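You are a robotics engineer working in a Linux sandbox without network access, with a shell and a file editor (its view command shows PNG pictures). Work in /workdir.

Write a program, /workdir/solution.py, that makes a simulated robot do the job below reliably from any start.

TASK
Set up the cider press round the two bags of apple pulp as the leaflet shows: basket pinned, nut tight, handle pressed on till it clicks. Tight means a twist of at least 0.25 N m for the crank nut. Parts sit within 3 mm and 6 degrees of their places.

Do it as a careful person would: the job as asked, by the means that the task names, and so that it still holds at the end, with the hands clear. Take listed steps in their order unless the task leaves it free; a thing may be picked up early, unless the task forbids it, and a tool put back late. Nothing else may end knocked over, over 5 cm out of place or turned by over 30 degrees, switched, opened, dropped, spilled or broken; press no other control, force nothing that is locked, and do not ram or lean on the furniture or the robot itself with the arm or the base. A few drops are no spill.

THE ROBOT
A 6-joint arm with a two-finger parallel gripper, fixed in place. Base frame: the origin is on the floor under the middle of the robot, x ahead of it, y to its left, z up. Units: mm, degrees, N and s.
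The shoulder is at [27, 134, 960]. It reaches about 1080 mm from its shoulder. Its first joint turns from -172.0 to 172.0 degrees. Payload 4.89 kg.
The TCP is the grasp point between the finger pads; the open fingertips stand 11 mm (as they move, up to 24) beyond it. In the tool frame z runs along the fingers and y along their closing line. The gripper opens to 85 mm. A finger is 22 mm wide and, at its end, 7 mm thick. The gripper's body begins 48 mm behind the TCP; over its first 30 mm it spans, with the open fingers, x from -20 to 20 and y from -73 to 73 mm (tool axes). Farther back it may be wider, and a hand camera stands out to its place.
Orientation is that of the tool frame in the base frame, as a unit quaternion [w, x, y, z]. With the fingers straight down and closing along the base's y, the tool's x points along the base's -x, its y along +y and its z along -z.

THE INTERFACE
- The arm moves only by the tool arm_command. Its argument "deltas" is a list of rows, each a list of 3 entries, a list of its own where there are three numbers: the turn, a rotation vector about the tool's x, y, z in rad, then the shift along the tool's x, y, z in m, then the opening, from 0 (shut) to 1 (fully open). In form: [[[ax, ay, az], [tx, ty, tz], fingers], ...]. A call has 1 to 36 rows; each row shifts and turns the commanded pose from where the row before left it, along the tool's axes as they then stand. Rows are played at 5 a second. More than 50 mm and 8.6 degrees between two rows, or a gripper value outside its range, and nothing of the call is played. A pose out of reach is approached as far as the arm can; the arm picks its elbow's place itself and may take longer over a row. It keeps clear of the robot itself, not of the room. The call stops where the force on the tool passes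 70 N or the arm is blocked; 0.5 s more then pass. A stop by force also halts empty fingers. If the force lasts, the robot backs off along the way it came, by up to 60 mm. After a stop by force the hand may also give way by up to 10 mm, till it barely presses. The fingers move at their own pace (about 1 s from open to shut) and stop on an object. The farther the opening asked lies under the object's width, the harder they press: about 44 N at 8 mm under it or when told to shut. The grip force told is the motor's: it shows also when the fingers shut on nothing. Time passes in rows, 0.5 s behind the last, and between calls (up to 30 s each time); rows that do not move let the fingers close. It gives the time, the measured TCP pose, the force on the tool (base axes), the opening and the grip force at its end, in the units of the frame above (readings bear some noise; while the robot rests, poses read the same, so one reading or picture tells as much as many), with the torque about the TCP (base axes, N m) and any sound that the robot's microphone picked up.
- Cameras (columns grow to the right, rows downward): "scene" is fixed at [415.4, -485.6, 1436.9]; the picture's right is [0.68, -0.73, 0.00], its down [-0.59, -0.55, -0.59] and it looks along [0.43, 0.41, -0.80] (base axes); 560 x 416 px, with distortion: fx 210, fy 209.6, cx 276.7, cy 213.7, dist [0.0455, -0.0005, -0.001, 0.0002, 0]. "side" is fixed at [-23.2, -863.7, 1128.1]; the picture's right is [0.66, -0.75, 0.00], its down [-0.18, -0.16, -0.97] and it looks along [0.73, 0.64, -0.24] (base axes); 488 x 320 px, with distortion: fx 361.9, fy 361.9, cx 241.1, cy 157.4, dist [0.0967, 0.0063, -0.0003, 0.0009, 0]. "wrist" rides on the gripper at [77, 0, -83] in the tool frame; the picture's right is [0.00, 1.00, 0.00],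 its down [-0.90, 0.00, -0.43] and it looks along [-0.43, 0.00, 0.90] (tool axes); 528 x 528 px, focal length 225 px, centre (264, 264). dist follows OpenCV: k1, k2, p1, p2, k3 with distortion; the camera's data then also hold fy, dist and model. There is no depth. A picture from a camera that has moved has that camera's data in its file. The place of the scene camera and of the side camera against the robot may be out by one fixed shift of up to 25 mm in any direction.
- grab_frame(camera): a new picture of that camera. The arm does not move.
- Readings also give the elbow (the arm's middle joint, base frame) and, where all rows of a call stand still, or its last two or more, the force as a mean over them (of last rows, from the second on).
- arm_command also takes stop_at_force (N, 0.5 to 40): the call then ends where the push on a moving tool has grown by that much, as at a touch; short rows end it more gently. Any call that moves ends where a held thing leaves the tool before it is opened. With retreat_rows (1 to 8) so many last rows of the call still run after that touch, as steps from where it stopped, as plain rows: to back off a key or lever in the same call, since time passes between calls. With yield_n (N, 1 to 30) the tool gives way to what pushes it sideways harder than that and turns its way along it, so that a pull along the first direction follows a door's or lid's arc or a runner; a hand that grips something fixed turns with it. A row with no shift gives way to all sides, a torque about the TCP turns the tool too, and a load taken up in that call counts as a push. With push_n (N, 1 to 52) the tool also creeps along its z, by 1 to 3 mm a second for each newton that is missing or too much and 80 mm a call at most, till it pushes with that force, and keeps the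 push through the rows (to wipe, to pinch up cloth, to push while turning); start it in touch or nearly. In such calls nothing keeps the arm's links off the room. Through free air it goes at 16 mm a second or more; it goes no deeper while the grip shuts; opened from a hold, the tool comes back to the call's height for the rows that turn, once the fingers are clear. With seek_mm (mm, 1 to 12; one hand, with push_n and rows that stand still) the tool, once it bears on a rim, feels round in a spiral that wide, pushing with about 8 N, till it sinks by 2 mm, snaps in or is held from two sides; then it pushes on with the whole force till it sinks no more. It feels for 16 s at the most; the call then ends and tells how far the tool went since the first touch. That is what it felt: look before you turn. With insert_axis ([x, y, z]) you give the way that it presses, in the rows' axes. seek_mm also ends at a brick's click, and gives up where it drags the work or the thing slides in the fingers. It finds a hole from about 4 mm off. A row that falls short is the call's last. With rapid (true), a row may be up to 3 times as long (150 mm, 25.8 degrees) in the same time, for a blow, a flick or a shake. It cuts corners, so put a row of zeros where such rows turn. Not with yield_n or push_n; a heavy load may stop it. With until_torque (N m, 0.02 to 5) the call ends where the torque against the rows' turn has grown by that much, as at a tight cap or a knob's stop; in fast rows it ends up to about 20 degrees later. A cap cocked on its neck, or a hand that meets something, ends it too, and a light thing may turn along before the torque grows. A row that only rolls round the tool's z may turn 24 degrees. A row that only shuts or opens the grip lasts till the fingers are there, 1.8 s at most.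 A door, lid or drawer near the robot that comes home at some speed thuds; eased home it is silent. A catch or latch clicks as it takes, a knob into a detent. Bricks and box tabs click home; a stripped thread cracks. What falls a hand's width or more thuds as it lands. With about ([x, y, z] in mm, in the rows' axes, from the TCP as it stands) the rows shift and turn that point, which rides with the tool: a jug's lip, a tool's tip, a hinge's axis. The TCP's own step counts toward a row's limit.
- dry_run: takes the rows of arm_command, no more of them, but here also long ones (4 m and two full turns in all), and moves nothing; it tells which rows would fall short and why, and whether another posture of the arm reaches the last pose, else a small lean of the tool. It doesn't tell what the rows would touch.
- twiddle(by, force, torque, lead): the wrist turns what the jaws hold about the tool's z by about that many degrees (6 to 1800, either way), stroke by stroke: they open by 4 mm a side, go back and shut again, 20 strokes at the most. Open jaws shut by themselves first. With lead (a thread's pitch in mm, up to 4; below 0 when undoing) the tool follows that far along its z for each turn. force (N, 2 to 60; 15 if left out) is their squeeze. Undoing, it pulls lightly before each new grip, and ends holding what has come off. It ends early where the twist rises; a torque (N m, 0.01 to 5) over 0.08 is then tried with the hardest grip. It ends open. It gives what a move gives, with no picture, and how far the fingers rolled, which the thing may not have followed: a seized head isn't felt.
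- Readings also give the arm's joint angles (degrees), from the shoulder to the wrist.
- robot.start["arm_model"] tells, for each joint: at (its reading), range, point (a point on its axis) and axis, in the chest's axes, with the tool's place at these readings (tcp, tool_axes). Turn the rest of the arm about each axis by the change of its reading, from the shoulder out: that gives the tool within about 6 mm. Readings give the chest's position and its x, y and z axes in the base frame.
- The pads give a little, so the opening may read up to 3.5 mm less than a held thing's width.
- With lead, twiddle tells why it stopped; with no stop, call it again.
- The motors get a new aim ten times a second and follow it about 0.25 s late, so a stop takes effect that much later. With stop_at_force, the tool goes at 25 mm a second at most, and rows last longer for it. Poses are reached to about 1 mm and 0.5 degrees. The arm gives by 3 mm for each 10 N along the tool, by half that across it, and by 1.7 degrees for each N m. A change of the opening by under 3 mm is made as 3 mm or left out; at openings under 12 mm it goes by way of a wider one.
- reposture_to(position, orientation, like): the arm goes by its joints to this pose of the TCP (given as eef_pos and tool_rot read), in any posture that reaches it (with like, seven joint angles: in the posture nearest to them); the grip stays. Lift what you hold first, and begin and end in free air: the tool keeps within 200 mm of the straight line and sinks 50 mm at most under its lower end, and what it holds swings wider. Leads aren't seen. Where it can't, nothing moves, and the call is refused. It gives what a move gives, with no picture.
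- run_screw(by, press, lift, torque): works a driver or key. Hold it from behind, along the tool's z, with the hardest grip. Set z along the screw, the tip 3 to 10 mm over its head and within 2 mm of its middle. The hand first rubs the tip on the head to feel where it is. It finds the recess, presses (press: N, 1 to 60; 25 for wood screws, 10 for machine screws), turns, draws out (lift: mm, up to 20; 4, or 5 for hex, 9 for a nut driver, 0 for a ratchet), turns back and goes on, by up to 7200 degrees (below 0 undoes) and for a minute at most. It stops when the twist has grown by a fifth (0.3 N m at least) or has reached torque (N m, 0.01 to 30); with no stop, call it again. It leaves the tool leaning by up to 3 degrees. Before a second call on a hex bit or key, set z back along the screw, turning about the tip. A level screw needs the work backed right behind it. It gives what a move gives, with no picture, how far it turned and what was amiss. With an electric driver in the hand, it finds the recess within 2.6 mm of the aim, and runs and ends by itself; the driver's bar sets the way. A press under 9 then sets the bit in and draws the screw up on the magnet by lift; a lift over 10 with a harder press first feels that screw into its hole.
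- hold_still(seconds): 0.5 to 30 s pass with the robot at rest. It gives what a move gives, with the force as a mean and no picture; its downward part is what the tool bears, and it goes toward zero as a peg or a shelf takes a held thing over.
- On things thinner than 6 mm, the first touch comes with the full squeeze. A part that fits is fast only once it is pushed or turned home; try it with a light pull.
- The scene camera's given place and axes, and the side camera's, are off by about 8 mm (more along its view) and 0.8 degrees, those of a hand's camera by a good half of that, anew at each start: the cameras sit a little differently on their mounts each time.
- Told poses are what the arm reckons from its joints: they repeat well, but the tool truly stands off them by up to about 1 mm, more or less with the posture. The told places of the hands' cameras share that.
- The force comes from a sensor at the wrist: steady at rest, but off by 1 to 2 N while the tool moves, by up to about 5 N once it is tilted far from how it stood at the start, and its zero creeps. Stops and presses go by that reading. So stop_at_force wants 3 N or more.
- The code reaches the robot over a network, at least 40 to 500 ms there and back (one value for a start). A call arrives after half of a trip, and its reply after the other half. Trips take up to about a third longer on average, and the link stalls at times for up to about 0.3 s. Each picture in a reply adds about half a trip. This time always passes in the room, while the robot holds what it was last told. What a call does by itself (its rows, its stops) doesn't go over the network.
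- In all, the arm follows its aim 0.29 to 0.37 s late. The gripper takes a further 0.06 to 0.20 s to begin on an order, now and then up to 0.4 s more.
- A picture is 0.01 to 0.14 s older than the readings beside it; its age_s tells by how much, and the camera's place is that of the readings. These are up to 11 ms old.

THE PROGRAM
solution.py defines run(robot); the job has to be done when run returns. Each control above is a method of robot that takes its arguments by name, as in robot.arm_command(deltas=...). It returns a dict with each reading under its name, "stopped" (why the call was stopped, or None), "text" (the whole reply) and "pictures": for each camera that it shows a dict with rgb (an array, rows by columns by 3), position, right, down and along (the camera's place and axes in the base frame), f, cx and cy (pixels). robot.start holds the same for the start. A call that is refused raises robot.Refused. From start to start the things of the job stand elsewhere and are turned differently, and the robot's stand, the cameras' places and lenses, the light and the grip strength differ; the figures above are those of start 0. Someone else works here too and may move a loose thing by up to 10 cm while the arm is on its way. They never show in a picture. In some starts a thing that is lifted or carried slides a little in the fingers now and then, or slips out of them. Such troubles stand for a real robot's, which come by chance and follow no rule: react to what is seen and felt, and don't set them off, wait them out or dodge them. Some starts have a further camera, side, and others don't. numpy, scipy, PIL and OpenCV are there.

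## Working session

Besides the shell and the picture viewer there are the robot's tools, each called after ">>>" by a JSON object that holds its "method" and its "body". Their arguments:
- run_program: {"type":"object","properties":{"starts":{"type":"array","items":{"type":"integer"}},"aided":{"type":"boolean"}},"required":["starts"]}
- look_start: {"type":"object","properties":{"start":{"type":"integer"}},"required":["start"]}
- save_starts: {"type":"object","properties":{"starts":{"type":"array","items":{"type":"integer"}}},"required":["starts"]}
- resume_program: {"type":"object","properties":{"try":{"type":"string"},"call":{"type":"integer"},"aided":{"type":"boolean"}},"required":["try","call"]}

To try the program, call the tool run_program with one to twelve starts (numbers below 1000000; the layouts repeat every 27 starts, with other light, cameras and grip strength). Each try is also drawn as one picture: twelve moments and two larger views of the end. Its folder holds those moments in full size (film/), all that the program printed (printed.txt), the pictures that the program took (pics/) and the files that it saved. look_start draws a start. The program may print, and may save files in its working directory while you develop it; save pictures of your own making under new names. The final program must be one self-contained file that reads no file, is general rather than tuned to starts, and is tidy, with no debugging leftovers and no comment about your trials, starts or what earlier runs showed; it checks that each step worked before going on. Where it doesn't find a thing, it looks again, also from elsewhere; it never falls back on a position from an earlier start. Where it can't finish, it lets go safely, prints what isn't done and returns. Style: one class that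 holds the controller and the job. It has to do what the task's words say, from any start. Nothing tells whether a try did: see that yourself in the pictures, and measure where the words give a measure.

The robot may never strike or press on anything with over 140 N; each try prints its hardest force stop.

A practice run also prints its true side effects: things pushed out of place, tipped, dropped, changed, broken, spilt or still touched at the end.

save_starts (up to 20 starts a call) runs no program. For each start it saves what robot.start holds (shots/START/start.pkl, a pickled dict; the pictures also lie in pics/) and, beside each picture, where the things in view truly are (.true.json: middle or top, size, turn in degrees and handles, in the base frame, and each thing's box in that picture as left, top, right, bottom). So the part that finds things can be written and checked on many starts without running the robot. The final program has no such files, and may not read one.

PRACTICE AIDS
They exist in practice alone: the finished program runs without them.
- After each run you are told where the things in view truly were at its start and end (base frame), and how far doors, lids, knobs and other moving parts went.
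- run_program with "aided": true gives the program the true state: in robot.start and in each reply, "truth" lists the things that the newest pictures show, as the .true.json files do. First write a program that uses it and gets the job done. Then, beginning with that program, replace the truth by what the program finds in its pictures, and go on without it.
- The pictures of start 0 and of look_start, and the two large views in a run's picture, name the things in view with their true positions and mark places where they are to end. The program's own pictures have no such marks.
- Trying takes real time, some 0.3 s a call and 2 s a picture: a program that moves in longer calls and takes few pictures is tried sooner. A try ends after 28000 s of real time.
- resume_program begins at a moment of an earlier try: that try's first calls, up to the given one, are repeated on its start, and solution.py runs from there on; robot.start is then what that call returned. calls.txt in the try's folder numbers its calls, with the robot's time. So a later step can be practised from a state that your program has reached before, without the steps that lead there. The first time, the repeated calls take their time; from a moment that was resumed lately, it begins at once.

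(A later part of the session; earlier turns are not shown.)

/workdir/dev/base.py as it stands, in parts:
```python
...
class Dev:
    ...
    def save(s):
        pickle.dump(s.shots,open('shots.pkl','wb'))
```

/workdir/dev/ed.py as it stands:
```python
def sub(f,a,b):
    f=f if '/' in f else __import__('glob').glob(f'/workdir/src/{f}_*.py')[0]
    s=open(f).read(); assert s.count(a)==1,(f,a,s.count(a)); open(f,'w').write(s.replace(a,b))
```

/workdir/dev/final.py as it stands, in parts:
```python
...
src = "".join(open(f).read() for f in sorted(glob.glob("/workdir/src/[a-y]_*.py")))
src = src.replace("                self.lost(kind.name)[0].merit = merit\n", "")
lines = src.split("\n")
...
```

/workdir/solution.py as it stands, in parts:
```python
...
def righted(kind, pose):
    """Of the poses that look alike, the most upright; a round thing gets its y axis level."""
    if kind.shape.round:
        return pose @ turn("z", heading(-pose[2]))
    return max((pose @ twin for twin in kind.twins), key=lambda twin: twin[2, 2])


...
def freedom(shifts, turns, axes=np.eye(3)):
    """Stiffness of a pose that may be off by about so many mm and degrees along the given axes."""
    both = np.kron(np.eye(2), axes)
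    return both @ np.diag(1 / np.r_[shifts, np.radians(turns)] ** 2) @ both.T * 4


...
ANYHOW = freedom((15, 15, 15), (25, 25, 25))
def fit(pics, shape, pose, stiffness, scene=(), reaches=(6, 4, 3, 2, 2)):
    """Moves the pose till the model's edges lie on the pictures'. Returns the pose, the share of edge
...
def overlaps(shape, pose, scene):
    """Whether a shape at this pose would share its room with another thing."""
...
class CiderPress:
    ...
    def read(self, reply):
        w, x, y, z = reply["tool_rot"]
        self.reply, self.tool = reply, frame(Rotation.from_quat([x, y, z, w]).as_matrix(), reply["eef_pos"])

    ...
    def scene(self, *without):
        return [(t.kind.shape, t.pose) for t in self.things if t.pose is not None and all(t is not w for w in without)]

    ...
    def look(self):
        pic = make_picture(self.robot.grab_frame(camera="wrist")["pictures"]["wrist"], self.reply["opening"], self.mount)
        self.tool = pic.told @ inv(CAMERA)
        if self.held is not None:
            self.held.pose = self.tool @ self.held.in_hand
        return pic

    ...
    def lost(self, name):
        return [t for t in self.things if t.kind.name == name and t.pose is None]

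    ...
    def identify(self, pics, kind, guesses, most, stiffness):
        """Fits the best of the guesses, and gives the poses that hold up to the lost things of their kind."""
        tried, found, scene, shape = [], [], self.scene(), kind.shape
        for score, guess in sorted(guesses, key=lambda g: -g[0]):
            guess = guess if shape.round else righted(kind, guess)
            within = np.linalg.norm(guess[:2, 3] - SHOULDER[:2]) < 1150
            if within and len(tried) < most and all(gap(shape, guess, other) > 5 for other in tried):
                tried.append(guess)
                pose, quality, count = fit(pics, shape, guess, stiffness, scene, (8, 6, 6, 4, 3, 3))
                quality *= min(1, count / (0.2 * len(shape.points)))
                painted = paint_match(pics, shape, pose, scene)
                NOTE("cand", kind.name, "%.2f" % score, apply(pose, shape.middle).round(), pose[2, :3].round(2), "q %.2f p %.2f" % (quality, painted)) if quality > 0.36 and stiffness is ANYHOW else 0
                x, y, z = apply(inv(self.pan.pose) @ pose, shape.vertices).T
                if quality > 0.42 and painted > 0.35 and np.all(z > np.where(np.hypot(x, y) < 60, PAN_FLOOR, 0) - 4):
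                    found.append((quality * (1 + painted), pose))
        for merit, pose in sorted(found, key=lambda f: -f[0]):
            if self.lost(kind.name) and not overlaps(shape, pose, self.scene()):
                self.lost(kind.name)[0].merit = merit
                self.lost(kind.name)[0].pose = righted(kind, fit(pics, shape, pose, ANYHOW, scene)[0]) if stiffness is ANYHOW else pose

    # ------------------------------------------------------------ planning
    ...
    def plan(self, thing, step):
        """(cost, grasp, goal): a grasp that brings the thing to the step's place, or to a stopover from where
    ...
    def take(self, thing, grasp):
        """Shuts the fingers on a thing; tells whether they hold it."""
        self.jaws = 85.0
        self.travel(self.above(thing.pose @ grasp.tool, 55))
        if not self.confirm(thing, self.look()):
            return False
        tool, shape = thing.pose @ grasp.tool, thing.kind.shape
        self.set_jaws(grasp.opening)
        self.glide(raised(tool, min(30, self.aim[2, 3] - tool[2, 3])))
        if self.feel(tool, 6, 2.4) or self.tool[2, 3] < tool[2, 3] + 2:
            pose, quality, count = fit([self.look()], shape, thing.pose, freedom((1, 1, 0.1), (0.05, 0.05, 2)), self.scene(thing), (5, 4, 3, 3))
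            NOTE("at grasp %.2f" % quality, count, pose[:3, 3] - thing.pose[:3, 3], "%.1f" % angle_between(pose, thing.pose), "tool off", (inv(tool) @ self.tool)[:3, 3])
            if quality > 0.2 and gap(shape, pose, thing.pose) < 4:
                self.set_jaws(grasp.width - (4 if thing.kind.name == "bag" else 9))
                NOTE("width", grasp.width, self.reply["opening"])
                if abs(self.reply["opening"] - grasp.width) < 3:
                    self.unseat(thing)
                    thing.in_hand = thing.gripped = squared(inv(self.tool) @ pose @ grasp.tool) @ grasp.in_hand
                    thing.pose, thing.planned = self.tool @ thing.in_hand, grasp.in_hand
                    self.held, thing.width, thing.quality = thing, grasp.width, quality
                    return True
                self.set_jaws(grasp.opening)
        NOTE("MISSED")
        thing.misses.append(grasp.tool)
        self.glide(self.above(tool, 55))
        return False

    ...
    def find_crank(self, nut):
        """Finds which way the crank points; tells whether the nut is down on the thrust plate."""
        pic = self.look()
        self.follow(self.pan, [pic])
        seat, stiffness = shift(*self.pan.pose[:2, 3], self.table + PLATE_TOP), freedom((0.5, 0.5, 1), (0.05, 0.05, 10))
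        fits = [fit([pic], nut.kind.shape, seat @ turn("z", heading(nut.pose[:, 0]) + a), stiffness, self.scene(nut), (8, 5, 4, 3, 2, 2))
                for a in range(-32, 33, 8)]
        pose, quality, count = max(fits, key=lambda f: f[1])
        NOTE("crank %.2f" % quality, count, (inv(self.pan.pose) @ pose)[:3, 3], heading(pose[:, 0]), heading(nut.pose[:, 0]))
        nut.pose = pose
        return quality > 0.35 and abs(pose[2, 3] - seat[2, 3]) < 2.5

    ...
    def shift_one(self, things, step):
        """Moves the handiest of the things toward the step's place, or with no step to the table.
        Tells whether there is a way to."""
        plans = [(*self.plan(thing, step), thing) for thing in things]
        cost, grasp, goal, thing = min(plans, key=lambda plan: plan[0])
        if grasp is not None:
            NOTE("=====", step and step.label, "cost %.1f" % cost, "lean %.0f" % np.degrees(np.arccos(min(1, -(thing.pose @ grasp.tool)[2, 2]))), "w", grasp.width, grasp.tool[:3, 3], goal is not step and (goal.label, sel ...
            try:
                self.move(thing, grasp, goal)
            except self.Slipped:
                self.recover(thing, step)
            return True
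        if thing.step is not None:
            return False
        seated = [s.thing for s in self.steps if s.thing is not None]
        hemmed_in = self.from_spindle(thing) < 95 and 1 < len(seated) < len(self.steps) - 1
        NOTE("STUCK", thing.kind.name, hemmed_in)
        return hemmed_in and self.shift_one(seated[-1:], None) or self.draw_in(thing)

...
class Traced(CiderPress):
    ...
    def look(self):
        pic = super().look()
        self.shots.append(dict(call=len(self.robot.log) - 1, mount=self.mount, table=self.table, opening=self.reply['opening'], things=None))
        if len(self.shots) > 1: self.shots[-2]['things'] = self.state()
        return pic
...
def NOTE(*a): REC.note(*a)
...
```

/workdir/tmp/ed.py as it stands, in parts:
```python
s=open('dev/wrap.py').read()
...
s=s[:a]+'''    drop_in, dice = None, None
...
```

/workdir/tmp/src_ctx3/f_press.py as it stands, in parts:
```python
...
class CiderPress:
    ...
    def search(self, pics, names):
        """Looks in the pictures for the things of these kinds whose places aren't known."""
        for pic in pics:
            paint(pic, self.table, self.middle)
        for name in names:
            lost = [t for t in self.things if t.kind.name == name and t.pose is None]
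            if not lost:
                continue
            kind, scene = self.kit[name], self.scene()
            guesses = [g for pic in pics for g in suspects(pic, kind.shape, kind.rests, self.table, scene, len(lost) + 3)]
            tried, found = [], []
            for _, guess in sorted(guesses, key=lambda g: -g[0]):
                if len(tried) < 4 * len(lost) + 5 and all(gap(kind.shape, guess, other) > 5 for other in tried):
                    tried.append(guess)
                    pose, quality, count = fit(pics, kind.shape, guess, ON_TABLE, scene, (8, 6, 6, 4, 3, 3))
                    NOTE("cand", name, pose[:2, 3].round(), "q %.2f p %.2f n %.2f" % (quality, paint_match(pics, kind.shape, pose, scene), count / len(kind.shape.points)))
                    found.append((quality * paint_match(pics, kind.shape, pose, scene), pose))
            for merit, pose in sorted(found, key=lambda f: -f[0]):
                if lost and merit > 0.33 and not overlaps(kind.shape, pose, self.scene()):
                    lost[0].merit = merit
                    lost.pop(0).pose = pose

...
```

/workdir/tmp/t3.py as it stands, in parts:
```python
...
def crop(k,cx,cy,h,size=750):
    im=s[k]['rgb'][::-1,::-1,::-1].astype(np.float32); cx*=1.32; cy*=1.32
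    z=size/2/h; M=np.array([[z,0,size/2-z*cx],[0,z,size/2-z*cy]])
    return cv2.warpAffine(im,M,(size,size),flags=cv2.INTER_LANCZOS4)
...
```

```bash
cd /workdir && cp -r src tmp/src_022 && python3 - <<'EOF'
exec(open('dev/ed.py').read())
sub('f', 'for score, guess in sorted(guesses', 'for _, guess in sorted(guesses')
sub('f', 'NOTE("cand", kind.name, "%.2f" % score, apply', 'NOTE("cand", kind.name, "%.2f" % _, apply')
sub('f', '''        for merit, pose in sorted(found, key=lambda f: -f[0]):
            if self.lost(kind.name) and not overlaps(shape, pose, self.scene()):
                self.lost(kind.name)[0].merit = merit
                self.lost(kind.name)[0].pose = righted(kind, fit(pics, shape, pose, ANYHOW, scene)[0]) if stiffness is ANYHOW else pose
''', '''        for _, pose in sorted(found, key=lambda f: -f[0]):
            if self.lost(kind.name) and not overlaps(shape, pose, self.scene()):
                self.lost(kind.name)[0].merit = _
                if stiffness is ANYHOW:
                    pose = righted(kind, fit(pics, shape, pose, ANYHOW, scene)[0])
                self.lost(kind.name)[0].pose = pose
''')
sub('g', 'pose, quality, count = fit([self.look()], shape, thing.pose, freedom((1, 1, 0.1), (0.05, 0.05, 2)), self.scene(thing), (5, 4, 3, 3))\n            NOTE("at grasp %.2f" % quality, count,',
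 'stiffness = freedom((1, 1, 0.1), (0.05, 0.05, 2))\n            pose, quality, _ = fit([self.look()], shape, thing.pose, stiffness, self.scene(thing), (5, 4, 3, 3))\n            NOTE("at grasp %.2f" % quality, _,')
sub('g', 'pose, quality, count = max(fits, key=lambda f: f[1])\n        NOTE("crank %.2f" % quality, count,', 'pose, quality, _ = max(fits, key=lambda f: f[1])\n        NOTE("crank %.2f" % quality, _,')
sub('g', 'cost, grasp, goal, thing = min(plans, key=lambda plan: plan[0])', '_, grasp, goal, thing = min(plans, key=lambda plan: plan[0])')
sub('g', '"cost %.1f" % cost, "lean', '"cost %.1f" % _, "lean')
EOF
sed -i 's/\.merit = merit/.merit = _/' dev/final.py && python3 dev/final.py && python3 -m py_compile solution.py && grep -n "truth\|open(\|pickle\|print(" solution.py
```

```text
unused globals set()
longest lines [144, 142, 140, 140, 140, 140, 139, 137, 137, 136, 134, 133] lines 1911 over120 55
1904:            print(f"Stopped: {trouble}.")
1907:        print("Not in place: " + ", ".join(undone) + "." if undone else "The press is set up: basket pinned, nut tight, handle clicked on.")
```

>>> {"method": "run_program", "body": {"starts": [100,101,102,103,104,105,106], "aided": false}}

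```text
start 100: the program ran to its end; ended at 1011 s after 455 calls; force stops 0; side effects: none; picture: runs/023_start100/film.png
truly, at the start (base frame, mm): press pan middle [907.0, -206.0, 820.0], turned -94.0 degrees; drain grid middle [1007.0, -408.0, 746.0], turned -93.0 degrees; apple pulp bag middle [958.0, 218.0, 761.0], turned 94.0 degrees; apple pulp bag middle [701.0, -607.0, 761.0], turned -72.0 degrees; black basket half middle [901.0, 35.0, 770.0], turned -68.0 degrees; red basket half middle [751.0, 5.0, 770.0], turned -97.0 degrees; basket pin middle [750.0, -171.0, 743.0], turned 104.0 degrees; basket pin middle [642.0, 1.0, 743.0], turned 23.0 degrees; pressing board middle [723.0, -283.0, 750.0], turned -61.0 degrees; pressing board middle [884.0, -394.0, 750.0], turned 95.0 degrees; press block middle [903.0, -655.0, 747.0], turned 86.0 degrees; press block middle [814.0, -511.0, 747.0], turned 75.0 degrees; thrust plate middle [737.0, 285.0, 745.0], turned -65.0 degrees; crank nut middle [896.0, -542.0, 750.0], turned -89.0 degrees; crank handle middle [739.0, -433.0, 746.0], turned -138.0 degrees
truly, at the end (base frame, mm): press pan middle [907.0, -206.0, 820.0], turned -94.0 degrees; drain grid middle [919.0, -207.0, 782.0], turned -83.0 degrees; apple pulp bag middle [889.0, -205.0, 805.0], turned 88.0 degrees; apple pulp bag middle [948.0, -210.0, 805.0], turned -93.0 degrees; black basket half middle [950.0, -209.0, 806.0], turned -94.0 degrees; red basket half middle [888.0, -205.0, 806.0], turned 86.0 degrees; basket pin middle [912.0, -289.0, 823.0], turned 149.0 degrees; basket pin middle [925.0, -125.0, 823.0], turned 19.0 degrees; pressing board middle [949.0, -209.0, 846.0], turned -94.0 degrees; pressing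 board middle [890.0, -205.0, 846.0], turned 86.0 degrees; press block middle [917.0, -235.0, 857.0], turned 85.0 degrees; press block middle [920.0, -179.0, 857.0], turned 86.0 degrees; thrust plate middle [920.0, -207.0, 879.0], turned -97.0 degrees; crank nut middle [926.0, -204.0, 904.0], turned 21.0 degrees; crank handle middle [964.0, -190.0, 927.0], turned 156.0 degrees
The press is set up: basket pinned, nut tight, handle clicked on.

start 101: the program ran to its end; ended at 910 s after 489 calls; force stops 0; side effects: none; picture: runs/023_start101/film.png
truly, at the start (base frame, mm): press pan middle [675.0, -54.0, 820.0], turned -87.0 degrees; drain grid middle [760.0, -232.0, 746.0], turned -90.0 degrees; apple pulp bag middle [675.0, 170.0, 761.0], turned 89.0 degrees; apple pulp bag middle [526.0, -393.0, 761.0], turned -61.0 degrees; black basket half middle [782.0, 178.0, 770.0], turned -82.0 degrees; red basket half middle [514.0, 177.0, 770.0], turned 3.0 degrees; basket pin middle [494.0, -36.0, 743.0], turned -52.0 degrees; basket pin middle [536.0, 38.0, 743.0], turned -168.0 degrees; pressing board middle [528.0, -236.0, 750.0], turned -177.0 degrees; pressing board middle [635.0, -245.0, 750.0], turned 92.0 degrees; press block middle [801.0, -409.0, 747.0], turned 76.0 degrees; press block middle [682.0, -465.0, 747.0], turned 167.0 degrees; thrust plate middle [793.0, 375.0, 745.0], turned -78.0 degrees; crank nut middle [798.0, -485.0, 750.0], turned -160.0 degrees; crank handle middle [779.0, -334.0, 746.0], turned 22.0 degrees
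truly, at the end (base frame, mm): press pan middle [675.0, -54.0, 820.0], turned -87.0 degrees; drain grid middle [688.0, -54.0, 782.0], turned -31.0 degrees; apple pulp bag middle [657.0, -55.0, 805.0], turned 94.0 degrees; apple pulp bag middle [717.0, -52.0, 805.0], turned -87.0 degrees; black basket half middle [719.0, -53.0, 806.0], turned -88.0 degrees; red basket half middle [656.0, -55.0, 806.0], turned 93.0 degrees; basket pin middle [691.0, -136.0, 823.0], turned -167.0 degrees; basket pin middle [684.0, 28.0, 823.0], turned 13.0 degrees; pressing board middle [717.0, -52.0, 846.0], turned -87.0 degrees; pressing board middle [657.0, -55.0, 846.0], turned 93.0 degrees; press block middle [686.0, -25.0, 857.0], turned 93.0 degrees; press block middle [688.0, -81.0, 857.0], turned -88.0 degrees; thrust plate middle [687.0, -53.0, 879.0], turned -115.0 degrees; crank nut middle [682.0, -57.0, 904.0], turned -148.0 degrees; crank handle middle [648.0, -78.0, 927.0], turned -15.0 degrees
The press is set up: basket pinned, nut tight, handle clicked on.

start 102: the program ran to its end; ended at 983 s after 448 calls; force stops 0; side effects: none; picture: runs/023_start102/film.png
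truly, at the start (base frame, mm): press pan middle [583.0, 521.0, 820.0], turned -44.0 degrees; drain grid middle [791.0, 461.0, 746.0], turned -44.0 degrees; apple pulp bag middle [555.0, 742.0, 761.0], turned -50.0 degrees; apple pulp bag middle [780.0, 143.0, 761.0], turned -49.0 degrees; black basket half middle [391.0, 870.0, 770.0], turned 170.0 degrees; red basket half middle [423.0, 639.0, 770.0], turned 48.0 degrees; basket pin middle [307.0, 536.0, 743.0], turned -167.0 degrees; basket pin middle [176.0, 710.0, 743.0], turned -23.0 degrees; pressing board middle [643.0, 286.0, 750.0], turned 128.0 degrees; pressing board middle [733.0, 370.0, 750.0], turned 137.0 degrees; press block middle [868.0, 193.0, 747.0], turned -13.0 degrees; press block middle [803.0, 259.0, 747.0], turned -178.0 degrees; thrust plate middle [216.0, 785.0, 745.0], turned 132.0 degrees; crank nut middle [904.0, 397.0, 750.0], turned 25.0 degrees; crank handle middle [467.0, 375.0, 746.0], turned -26.0 degrees
truly, at the end (base frame, mm): press pan middle [583.0, 521.0, 820.0], turned -44.0 degrees; drain grid middle [593.0, 530.0, 782.0], turned 1.0 degrees; apple pulp bag middle [572.0, 508.0, 805.0], turned 134.0 degrees; apple pulp bag middle [613.0, 550.0, 805.0], turned -44.0 degrees; black basket half middle [614.0, 551.0, 806.0], turned -43.0 degrees; red basket half middle [572.0, 507.0, 806.0], turned 136.0 degrees; basket pin middle [534.0, 585.0, 823.0], turned 42.0 degrees; basket pin middle [653.0, 472.0, 823.0], turned -136.0 degrees; pressing board middle [571.0, 508.0, 846.0], turned 136.0 degrees; pressing board middle [613.0, 551.0, 846.0], turned -43.0 degrees; press block middle [571.0, 549.0, 857.0], turned -43.0 degrees; press block middle [612.0, 510.0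, 857.0], turned 137.0 degrees; thrust plate middle [592.0, 530.0, 879.0], turned 85.0 degrees; crank nut middle [592.0, 537.0, 904.0], turned 89.0 degrees; crank handle middle [593.0, 577.0, 927.0], turned -49.0 degrees
The press is set up: basket pinned, nut tight, handle clicked on.

start 103: the program ran to its end; ended at 953 s after 467 calls; force stops 0; side effects: none; picture: runs/023_start103/film.png
truly, at the start (base frame, mm): press pan middle [687.0, -200.0, 820.0], turned -90.0 degrees; drain grid middle [798.0, -406.0, 746.0], turned -95.0 degrees; apple pulp bag middle [685.0, -19.0, 761.0], turned -90.0 degrees; apple pulp bag middle [534.0, -582.0, 761.0], turned 68.0 degrees; black basket half middle [811.0, 44.0, 770.0], turned -100.0 degrees; red basket half middle [556.0, 16.0, 770.0], turned 89.0 degrees; basket pin middle [751.0, 182.0, 743.0], turned -154.0 degrees; basket pin middle [508.0, 248.0, 743.0], turned -119.0 degrees; pressing board middle [527.0, -381.0, 750.0], turned -48.0 degrees; pressing board middle [651.0, -372.0, 750.0], turned 104.0 degrees; press block middle [697.0, -599.0, 747.0], turned -75.0 degrees; press block middle [634.0, -496.0, 747.0], turned 27.0 degrees; thrust plate middle [615.0, 223.0, 745.0], turned -94.0 degrees; crank nut middle [800.0, -592.0, 750.0], turned 100.0 degrees; crank handle middle [855.0, -140.0, 746.0], turned -45.0 degrees
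truly, at the end (base frame, mm): press pan middle [687.0, -200.0, 820.0], turned -90.0 degrees; drain grid middle [700.0, -199.0, 782.0], turned -17.0 degrees; apple pulp bag middle [728.0, -201.0, 805.0], turned -90.0 degrees; apple pulp bag middle [670.0, -201.0, 805.0], turned 91.0 degrees; black basket half middle [731.0, -199.0, 806.0], turned -90.0 degrees; red basket half middle [669.0, -199.0, 806.0], turned 90.0 degrees; basket pin middle [701.0, -281.0, 823.0], turned -171.0 degrees; basket pin middle [700.0, -118.0, 823.0], turned 25.0 degrees; pressing board middle [730.0, -200.0, 846.0], turned -90.0 degrees; pressing board middle [670.0, -201.0, 846.0], turned 90.0 degrees; press block middle [699.0, -229.0, 857.0], turned -90.0 degrees; press block middle [699.0, -172.0, 857.0], turned 90.0 degrees; thrust plate middle [700.0, -200.0, 879.0], turned -139.0 degrees; crank nut middle [695.0, -204.0, 904.0], turned -143.0 degrees; crank handle middle [663.0, -229.0, 927.0], turned -70.0 degrees
The press is set up: basket pinned, nut tight, handle clicked on.

start 104: the program ran to its end; ended at 1042 s after 451 calls; force stops 0; side effects: none; picture: runs/023_start104/film.png
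truly, at the start (base frame, mm): press pan middle [663.0, -97.0, 820.0], turned -135.0 degrees; drain grid middle [596.0, -315.0, 746.0], turned -145.0 degrees; apple pulp bag middle [561.0, 56.0, 761.0], turned -44.0 degrees; apple pulp bag middle [259.0, -355.0, 761.0], turned 24.0 degrees; black basket half middle [1029.0, 104.0, 770.0], turned -27.0 degrees; red basket half middle [728.0, 164.0, 770.0], turned -53.0 degrees; basket pin middle [875.0, 67.0, 743.0], turned 138.0 degrees; basket pin middle [692.0, 74.0, 743.0], turned 33.0 degrees; pressing board middle [399.0, -133.0, 750.0], turned -164.0 degrees; pressing board middle [497.0, -210.0, 750.0], turned 71.0 degrees; press block middle [780.0, -214.0, 747.0], turned -179.0 degrees; press block middle [365.0, -295.0, 747.0], turned -170.0 degrees; thrust plate middle [892.0, 288.0, 745.0], turned 120.0 degrees; crank nut middle [454.0, -414.0, 750.0], turned 107.0 degrees; crank handle middle [622.0, 105.0, 746.0], turned -100.0 degrees
truly, at the end (base frame, mm): press pan middle [663.0, -97.0, 820.0], turned -135.0 degrees; drain grid middle [672.0, -105.0, 782.0], turned -132.0 degrees; apple pulp bag middle [652.0, -84.0, 805.0], turned 45.0 degrees; apple pulp bag middle [693.0, -126.0, 805.0], turned -135.0 degrees; black basket half middle [694.0, -127.0, 806.0], turned -135.0 degrees; red basket half middle [650.0, -83.0, 806.0], turned 45.0 degrees; basket pin middle [614.0, -163.0, 823.0], turned 90.0 degrees; basket pin middle [730.0, -47.0, 823.0], turned -29.0 degrees; pressing board middle [693.0, -126.0, 846.0], turned -135.0 degrees; pressing board middle [650.0, -84.0, 846.0], turned 45.0 degrees; press block middle [652.0, -125.0, 857.0], turned -135.0 degrees; press block middle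 [692.0, -86.0, 857.0], turned -135.0 degrees; thrust plate middle [672.0, -105.0, 879.0], turned 90.0 degrees; crank nut middle [668.0, -111.0, 904.0], turned -129.0 degrees; crank handle middle [642.0, -142.0, 927.0], turned 163.0 degrees
The press is set up: basket pinned, nut tight, handle clicked on.

start 105: the program ran to its end; ended at 831 s after 471 calls; force stops 0; side effects: none; picture: runs/023_start105/film.png
truly, at the start (base frame, mm): press pan middle [433.0, -576.0, 820.0], turned -128.0 degrees; drain grid middle [338.0, -737.0, 746.0], turned -135.0 degrees; apple pulp bag middle [517.0, -412.0, 761.0], turned 123.0 degrees; apple pulp bag middle [16.0, -729.0, 761.0], turned 141.0 degrees; black basket half middle [696.0, -468.0, 770.0], turned -131.0 degrees; red basket half middle [378.0, -310.0, 770.0], turned 77.0 degrees; basket pin middle [590.0, -324.0, 743.0], turned 157.0 degrees; basket pin middle [587.0, -107.0, 743.0], turned 134.0 degrees; pressing board middle [151.0, -601.0, 750.0], turned -128.0 degrees; pressing board middle [200.0, -827.0, 750.0], turned -40.0 degrees; press block middle [79.0, -577.0, 747.0], turned -52.0 degrees; press block middle [43.0, -872.0, 747.0], turned -29.0 degrees; thrust plate middle [694.0, -270.0, 745.0], turned -44.0 degrees; crank nut middle [377.0, -893.0, 750.0], turned -67.0 degrees; crank handle middle [241.0, -472.0, 746.0], turned -136.0 degrees
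truly, at the end (base frame, mm): press pan middle [433.0, -576.0, 820.0], turned -128.0 degrees; drain grid middle [444.0, -583.0, 782.0], turned -83.0 degrees; apple pulp bag middle [466.0, -600.0, 805.0], turned -128.0 degrees; apple pulp bag middle [419.0, -567.0, 805.0], turned 52.0 degrees; black basket half middle [468.0, -602.0, 806.0], turned -127.0 degrees; red basket half middle [419.0, -564.0, 806.0], turned 53.0 degrees; basket pin middle [493.0, -517.0, 823.0], turned -37.0 degrees; basket pin middle [394.0, -648.0, 823.0], turned 128.0 degrees; pressing board middle [467.0, -602.0, 846.0], turned -127.0 degrees; pressing board middle [419.0, -565.0, 846.0], turned 52.0 degrees; press block middle [426.0, -606.0, 857.0], turned 52.0 degrees; press block middle [460.0, -561.0, 857.0], turned 53.0 degrees; thrust plate middle [443.0, -583.0, 879.0], turned -82.0 degrees; crank nut middle [449.0, -588.0, 904.0], turned -36.0 degrees; crank handle middle [482.0, -611.0, 927.0], turned -140.0 degrees
The press is set up: basket pinned, nut tight, handle clicked on.

start 106: the program ran to its end; ended at 948 s after 463 calls; force stops 0; side effects: none; picture: runs/023_start106/film.png
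truly, at the start (base frame, mm): press pan middle [435.0, -523.0, 820.0], turned -134.0 degrees; drain grid middle [362.0, -694.0, 746.0], turned -136.0 degrees; apple pulp bag middle [639.0, -389.0, 761.0], turned -147.0 degrees; apple pulp bag middle [77.0, -747.0, 761.0], turned 109.0 degrees; black basket half middle [700.0, -472.0, 770.0], turned 41.0 degrees; red basket half middle [504.0, -297.0, 770.0], turned 34.0 degrees; basket pin middle [859.0, -367.0, 743.0], turned 64.0 degrees; basket pin middle [691.0, -291.0, 743.0], turned 24.0 degrees; pressing board middle [217.0, -474.0, 750.0], turned 100.0 degrees; pressing board middle [248.0, -602.0, 750.0], turned 47.0 degrees; press block middle [222.0, -759.0, 747.0], turned -137.0 degrees; press block middle [390.0, -901.0, 747.0], turned 81.0 degrees; thrust plate middle [746.0, -182.0, 745.0], turned -140.0 degrees; crank nut middle [276.0, -925.0, 750.0], turned -85.0 degrees; crank handle middle [346.0, -388.0, 746.0], turned -129.0 degrees
truly, at the end (base frame, mm): press pan middle [435.0, -523.0, 820.0], turned -134.0 degrees; drain grid middle [445.0, -532.0, 782.0], turned -91.0 degrees; apple pulp bag middle [423.0, -510.0, 805.0], turned 46.0 degrees; apple pulp bag middle [465.0, -552.0, 805.0], turned -134.0 degrees; black basket half middle [467.0, -552.0, 806.0], turned -134.0 degrees; red basket half middle [422.0, -510.0, 806.0], turned 46.0 degrees; basket pin middle [388.0, -591.0, 823.0], turned 136.0 degrees; basket pin middle [501.0, -472.0, 823.0], turned -46.0 degrees; pressing board middle [466.0, -552.0, 846.0], turned -133.0 degrees; pressing board middle [422.0, -510.0, 846.0], turned 46.0 degrees; press block middle [464.0, -511.0, 857.0], turned -134.0 degrees; press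 block middle [424.0, -551.0, 857.0], turned 46.0 degrees; thrust plate middle [444.0, -531.0, 879.0], turned -169.0 degrees; crank nut middle [450.0, -528.0, 904.0], turned 34.0 degrees; crank handle middle [483.0, -506.0, 927.0], turned -102.0 degrees
The press is set up: basket pinned, nut tight, handle clicked on.
```

```bash
cd /workdir && ls runs/023_start100 && tail -45 runs/023_start100/calls.txt | cut -c1-260 && cat runs/023_start100/printed.txt
```

```text
calls.txt
film
film.png
pics
printed.txt
solution.py
411 917.4 s arm_command
412 918.6 s arm_command
413 920.0 s arm_command
414 922.0 s arm_command
415 923.7 s arm_command
416 925.5 s arm_command
417 926.0 s grab_frame
418 934.5 s arm_command
419 936.0 s arm_command
420 936.4 s grab_frame
421 938.5 s arm_command
422 940.1 s arm_command
423 942.7 s arm_command
424 943.2 s grab_frame
425 945.2 s arm_command
426 946.9 s arm_command
427 947.3 s grab_frame
428 952.4 s arm_command
429 952.9 s grab_frame
430 954.6 s arm_command
431 957.4 s arm_command
432 959.4 s arm_command
433 961.5 s arm_command
434 963.1 s arm_command
435 965.1 s arm_command
436 965.6 s grab_frame
437 968.6 s arm_command
438 971.7 s arm_command
439 975.5 s arm_command
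440 977.3 s arm_command
441 978.8 s arm_command
442 981.2 s arm_command
443 985.5 s arm_command
444 985.9 s grab_frame
445 989.0 s arm_command
446 989.4 s grab_frame
447 992.9 s arm_command
448 993.3 s grab_frame
449 997.0 s arm_command
450 997.4 s grab_frame
451 1000.5 s arm_command
452 1001.0 s grab_frame
453 1005.4 s arm_command
454 1010.1 s arm_command
455 1010.5 s grab_frame
The press is set up: basket pinned, nut tight, handle clicked on.
```

View /workdir/runs/023_start100/film.png

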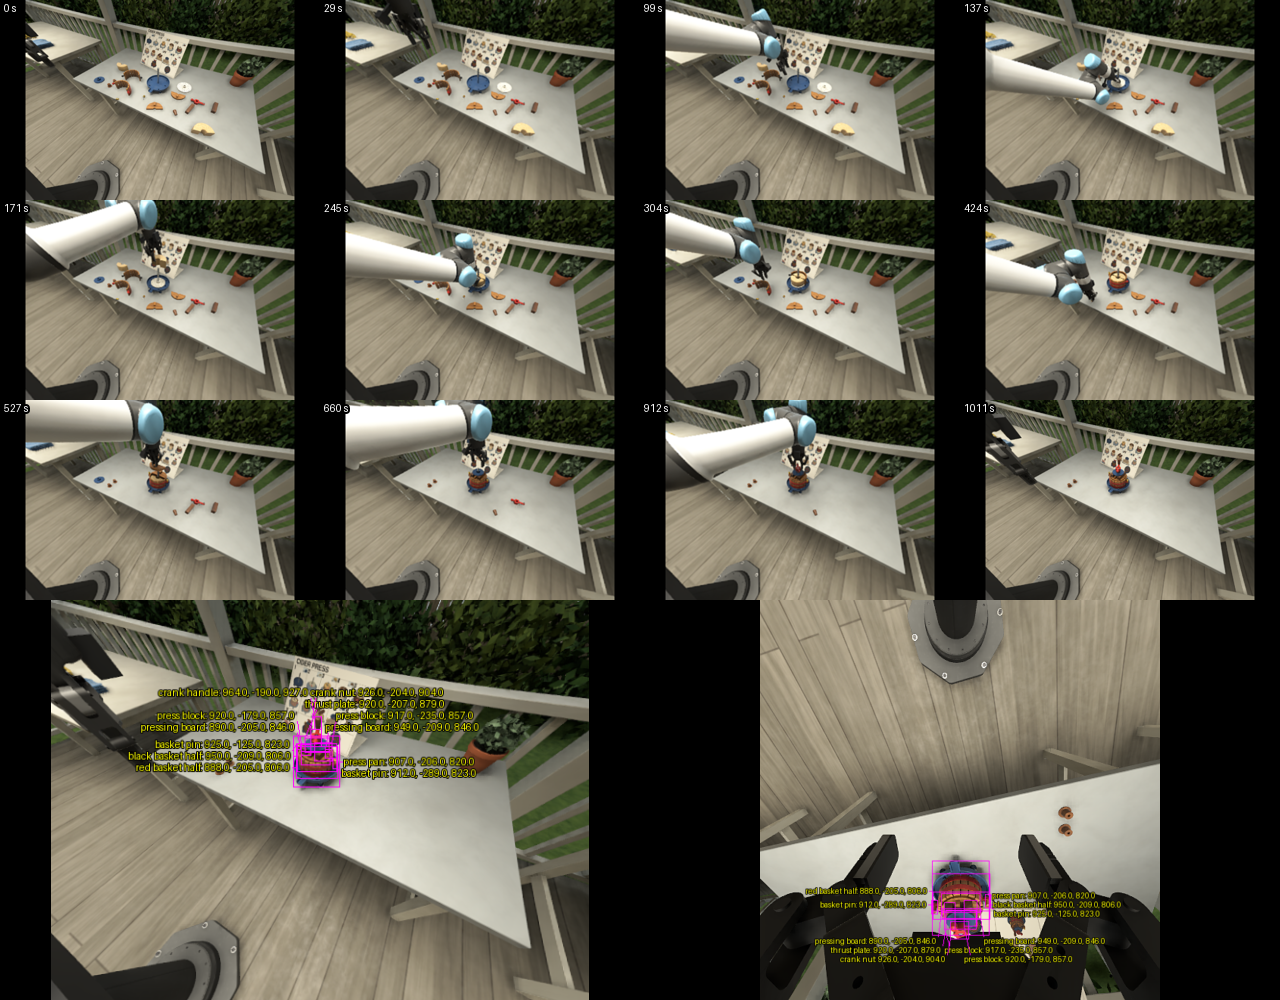

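```bash
cd /workdir && cat > dev/judge.py <<'EOF'
"""Offsets from their places, from pasted true end positions: one line a start,
'start | pan x y z yaw | grid | bag | bag | black | red | pin | pin | board | board | block | block | plate | nut | handle'."""
import sys, numpy as np
names = "grid bag bag black red pin pin board board block block plate nut handle".split()
Z = dict(grid=782, bag=805, black=806, red=806, pin=823, board=846, block=857, plate=879, nut=904, handle=927)
for line in sys.stdin:
    if not line.strip(): continue
    s, pan, *rest = [np.array(p.split(), float) for p in line.split("|")]
    th = np.radians(pan[3]); R = np.array([[np.cos(th), -np.sin(th)], [np.sin(th), np.cos(th)]])
    o = pan[:2] + R @ (0, 12.8); out = []
    for n, p in zip(names, rest):
        q = R.T @ (p[:2] - o); yaw = p[3] - pan[3]; a = 0
        if n in ("bag", "board", "black", "red"):
            sgn = {"black": 1, "red": -1}.get(n, np.sign(q[1])); want = (0, sgn * {"bag": 29.2, "board": 30}.get(n, 30.8))
            a = (yaw - (0 if sgn > 0 else 180) + 180) % 360 - 180
        elif n in ("pin", "block"):
            want = (np.sign(q[0]) * (82.2 if n == "pin" else 28), 0); a = 0 if n == "pin" else (yaw + 90) % 180 - 90
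        elif n in ("nut", "handle"):
            c = np.radians(rest[12][3] - pan[3]); want = (6.4 if n == "nut" else 48) * np.array([np.cos(c), np.sin(c)])
        else: want = (0, 0)
        out.append((np.hypot(np.linalg.norm(q - want), p[2] - Z[n]), abs(a), n))
    w = sorted(out, reverse=True)
    print(int(s[0]), "worst", ", ".join("%s %.1f" % (n, d) for d, _, n in w[:3]), "| angle %.0f" % max(a for _, a, _ in out), "OK" if w[0][0] < 3 and max(a for _, a, _ in out) < 6 else "CHECK")
EOF
python3 dev/judge.py <<'EOF'
100|907 -206 820 -94|919 -207 782 -83|889 -205 805 88|948 -210 805 -93|950 -209 806 -94|888 -205 806 86|912 -289 823 149|925 -125 823 19|949 -209 846 -94|890 -205 846 86|917 -235 857 85|920 -179 857 86|920 -207 879 -97|926 -204 904 21|964 -190 927 156
101|675 -54 820 -87|688 -54 782 -31|657 -55 805 94|717 -52 805 -87|719 -53 806 -88|656 -55 806 93|691 -136 823 -167|684 28 823 13|717 -52 846 -87|657 -55 846 93|686 -25 857 93|688 -81 857 -88|687 -53 879 -115|682 -57 904 -148|648 -78 927 -15
102|583 521 820 -44|593 530 782 1|572 508 805 134|613 550 805 -44|614 551 806 -43|572 507 806 136|534 585 823 42|653 472 823 -136|571 508 846 136|613 551 846 -43|571 549 857 -43|612 510 857 137|592 530 879 85|592 537 904 89|593 577 927 -49
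103|687 -200 820 -90|700 -199 782 -17|728 -201 805 -90|670 -201 805 91|731 -199 806 -90|669 -199 806 90|701 -281 823 -171|700 -118 823 25|730 -200 846 -90|670 -201 846 90|699 -229 857 -90|699 -172 857 90|700 -200 879 -139|695 -204 904 -143|663 -229 927 -70
104|663 -97 820 -135|672 -105 782 -132|652 -84 805 45|693 -126 805 -135|694 -127 806 -135|650 -83 806 45|614 -163 823 90|730 -47 823 -29|693 -126 846 -135|650 -84 846 45|652 -125 857 -135|692 -86 857 -135|672 -105 879 90|668 -111 904 -129|642 -142 927 163
105|433 -576 820 -128|444 -583 782 -83|466 -600 805 -128|419 -567 805 52|468 -602 806 -127|419 -564 806 53|493 -517 823 -37|394 -648 823 128|467 -602 846 -127|419 -565 846 52|426 -606 857 52|460 -561 857 53|443 -583 879 -82|449 -588 904 -36|482 -611 927 -140
106|435 -523 820 -134|445 -532 782 -91|423 -510 805 46|465 -552 805 -134|467 -552 806 -134|422 -510 806 46|388 -591 823 136|501 -472 823 -46|466 -552 846 -133|422 -510 846 46|464 -511 857 -134|424 -551 857 46|444 -531 879 -169|450 -528 904 34|483 -506 927 -102
EOF
python3 - <<'EOF'
from PIL import Image
ims=[Image.open(f'/workdir/runs/023_start{s}/film.png').crop((760,600,1160,1000)) for s in range(101,107)]
o=Image.new('RGB',(1200,800))
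for k,i in enumerate(ims): o.paste(i,(k%3*400,k//3*400))
o.save('/workdir/tmp/ends.png')
EOF
awk 'length>120 {print FILENAME": "FNR": "length}' src/*.py | wc -l; ls runs/023_start101/film runs/023_start101/pics | head -30
```

```text
100 worst pin 2.0, block 1.7, bag 1.6 | angle 2 OK
101 worst bag 1.6, black 1.4, block 1.3 | angle 1 OK
102 worst pin 2.6, pin 2.3, red 1.8 | angle 2 OK
103 worst pin 1.7, handle 1.5, bag 1.4 | angle 1 OK
104 worst bag 1.5, handle 1.4, red 1.3 | angle 0 OK
105 worst pin 2.2, bag 1.9, pin 1.7 | angle 1 OK
106 worst bag 1.6, black 1.4, handle 1.4 | angle 1 OK
68
runs/023_start101/film:
00_0s.png
01_28s.png
02_100s.png
03_125s.png
04_161s.png
05_208s.png
06_293s.png
07_370s.png
08_464s.png
09_575s.png
10_793s.png
11_910s.png

runs/023_start101/pics:
000_scene.json
000_scene.png
000_side.json
000_side.png
000_wrist.json
000_wrist.png
002_wrist.json
002_wrist.png
005_wrist.json
005_wrist.png
008_wrist.json
008_wrist.png
010_wrist.json
010_wrist.png
012_wrist.json
```

View /workdir/tmp/ends.png

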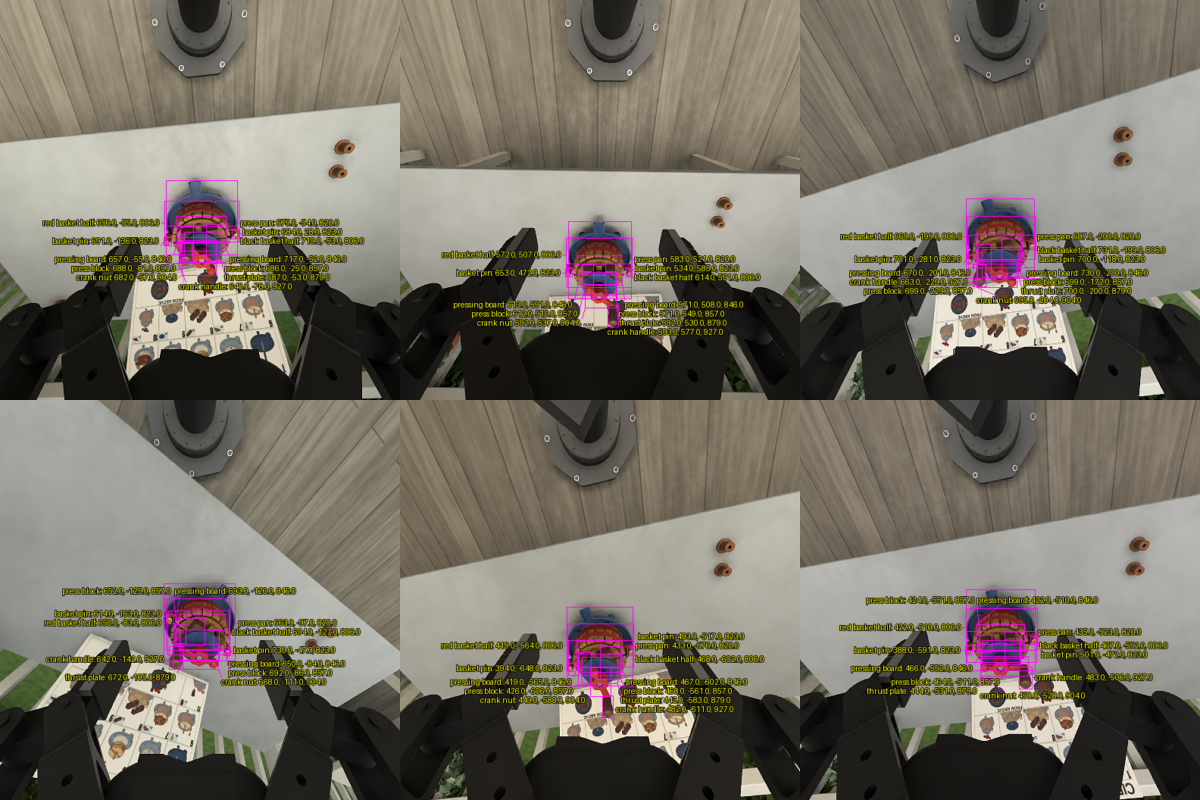

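```bash
cd /workdir && cat dev/t_bias.py | head -50; OMP_NUM_THREADS=1 python3 dev/t_bias.py 018 019 020 021 2>&1 | tail -40
```

```text
# true final errors against believed ones, by part
import sys; args=sys.argv[1:]; sys.argv=['x','lib']
exec(open('/workdir/dev/t_inhand.py').read())
steps=leaflet_steps()[:-2]; E={s.label:[] for s in steps}
for d in sorted(sum((glob.glob('runs/'+a+'*') for a in args),[])):
    r=pickle.load(open(d+'/rec.pkl','rb')); last={}
    if 'is set up' not in open(d+'/printed.txt').read(): continue
    for n,k,o in r['log']:
        T=o.get('truth') or []; pan=[t for t in T if t['name']=='press pan']
        if not pan: continue
        P=turn('z',pan[0]['yaw']); P[:3,3]=np.r_[pan[0]['centre'][:2],735]-apply(P,(0,-13.1,0))
        for t in T:
            for s in steps:
                if NAMES.get(t['name'])==s.kind:
                    m=SH[s.kind].middle; e=apply(inv(P),t['centre'])-apply(s.place,m)
                    if np.linalg.norm(e)<15: last[s.label]=e
    pan=r['things'][0][1]
    for s in steps:
        m=SH[s.kind].middle; b=min((apply(inv(pan)@p,m)-apply(s.place,m) for n,p in r['things'] if n==s.kind and p is not None),key=np.linalg.norm)
        if s.label in last: E[s.label].append(np.r_[last[s.label][:2],b[:2]])
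for k,v in E.items():
    v=np.array(v); print('%-18s n=%d true mean %s sd %s max %.1f | believed mean %s sd %s | diff sd %s'%(k,len(v),v[:,:2].mean(0).round(1),v[:,:2].std(0).round(1),np.linalg.norm(v[:,:2],axis=1).max(),v[:,2:].mean(0).round(1),v[:,2:].std(0).round(1),(v[:,:2]-v[:,2:]).std(0).round(1)))
drain grid         n=29 true mean [ 0.1 -0.2] sd [0.6 0.7] max 1.8 | believed mean [0.2 0.1] sd [0.4 0.6] | diff sd [0.5 0.4]
back bag           n=29 true mean [-0.2  0. ] sd [0.9 1.2] max 3.0 | believed mean [-0.   0.2] sd [0.8 0.7] | diff sd [0.5 1.1]
front bag          n=29 true mean [-0.2 -1. ] sd [0.7 0.8] max 3.0 | believed mean [-0.2 -0.2] sd [0.6 0.9] | diff sd [0.5 0.6]
black basket half  n=29 true mean [-0.4 -0.3] sd [0.8 0.7] max 2.0 | believed mean [-0.3 -0.1] sd [0.7 0.5] | diff sd [0.4 0.4]
red basket half    n=29 true mean [ 0.  -0.4] sd [0.6 0.6] max 1.6 | believed mean [-0.  -0.1] sd [0.5 0.3] | diff sd [0.4 0.4]
left pin           n=29 true mean [ 0.1 -0.8] sd [0.8 0.8] max 3.2 | believed mean [-0.1 -0. ] sd [0.6 0.6] | diff sd [0.6 0.5]
right pin          n=29 true mean [-0.2 -0.1] sd [0.8 1. ] max 2.4 | believed mean [-0.   0.5] sd [0.8 0.9] | diff sd [0.6 0.7]
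back board         n=29 true mean [-0.1 -0.8] sd [0.4 0.7] max 2.1 | believed mean [-0.  -0.4] sd [0.4 0.5] | diff sd [0.4 0.5]
front board        n=29 true mean [ 0.  -0.9] sd [0.6 0.6] max 2.3 | believed mean [ 0.  -0.3] sd [0.5 0.4] | diff sd [0.4 0.5]
left block         n=29 true mean [-0.  -1.2] sd [0.5 0.7] max 2.7 | believed mean [ 0.4 -0.7] sd [0.4 0.6] | diff sd [0.4 0.4]
right block        n=29 true mean [-0.  -0.8] sd [0.6 1. ] max 2.4 | believed mean [-0.3 -0.4] sd [0.6 0.9] | diff sd [0.4 0.4]
thrust plate       n=29 true mean [-0.1 -0.4] sd [0.5 0.8] max 1.8 | believed mean [-0.1 -0.1] sd [0.5 0.6] | diff sd [0.3 0.4]
```

```bash
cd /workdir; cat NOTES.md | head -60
```

```text
(no output)
```

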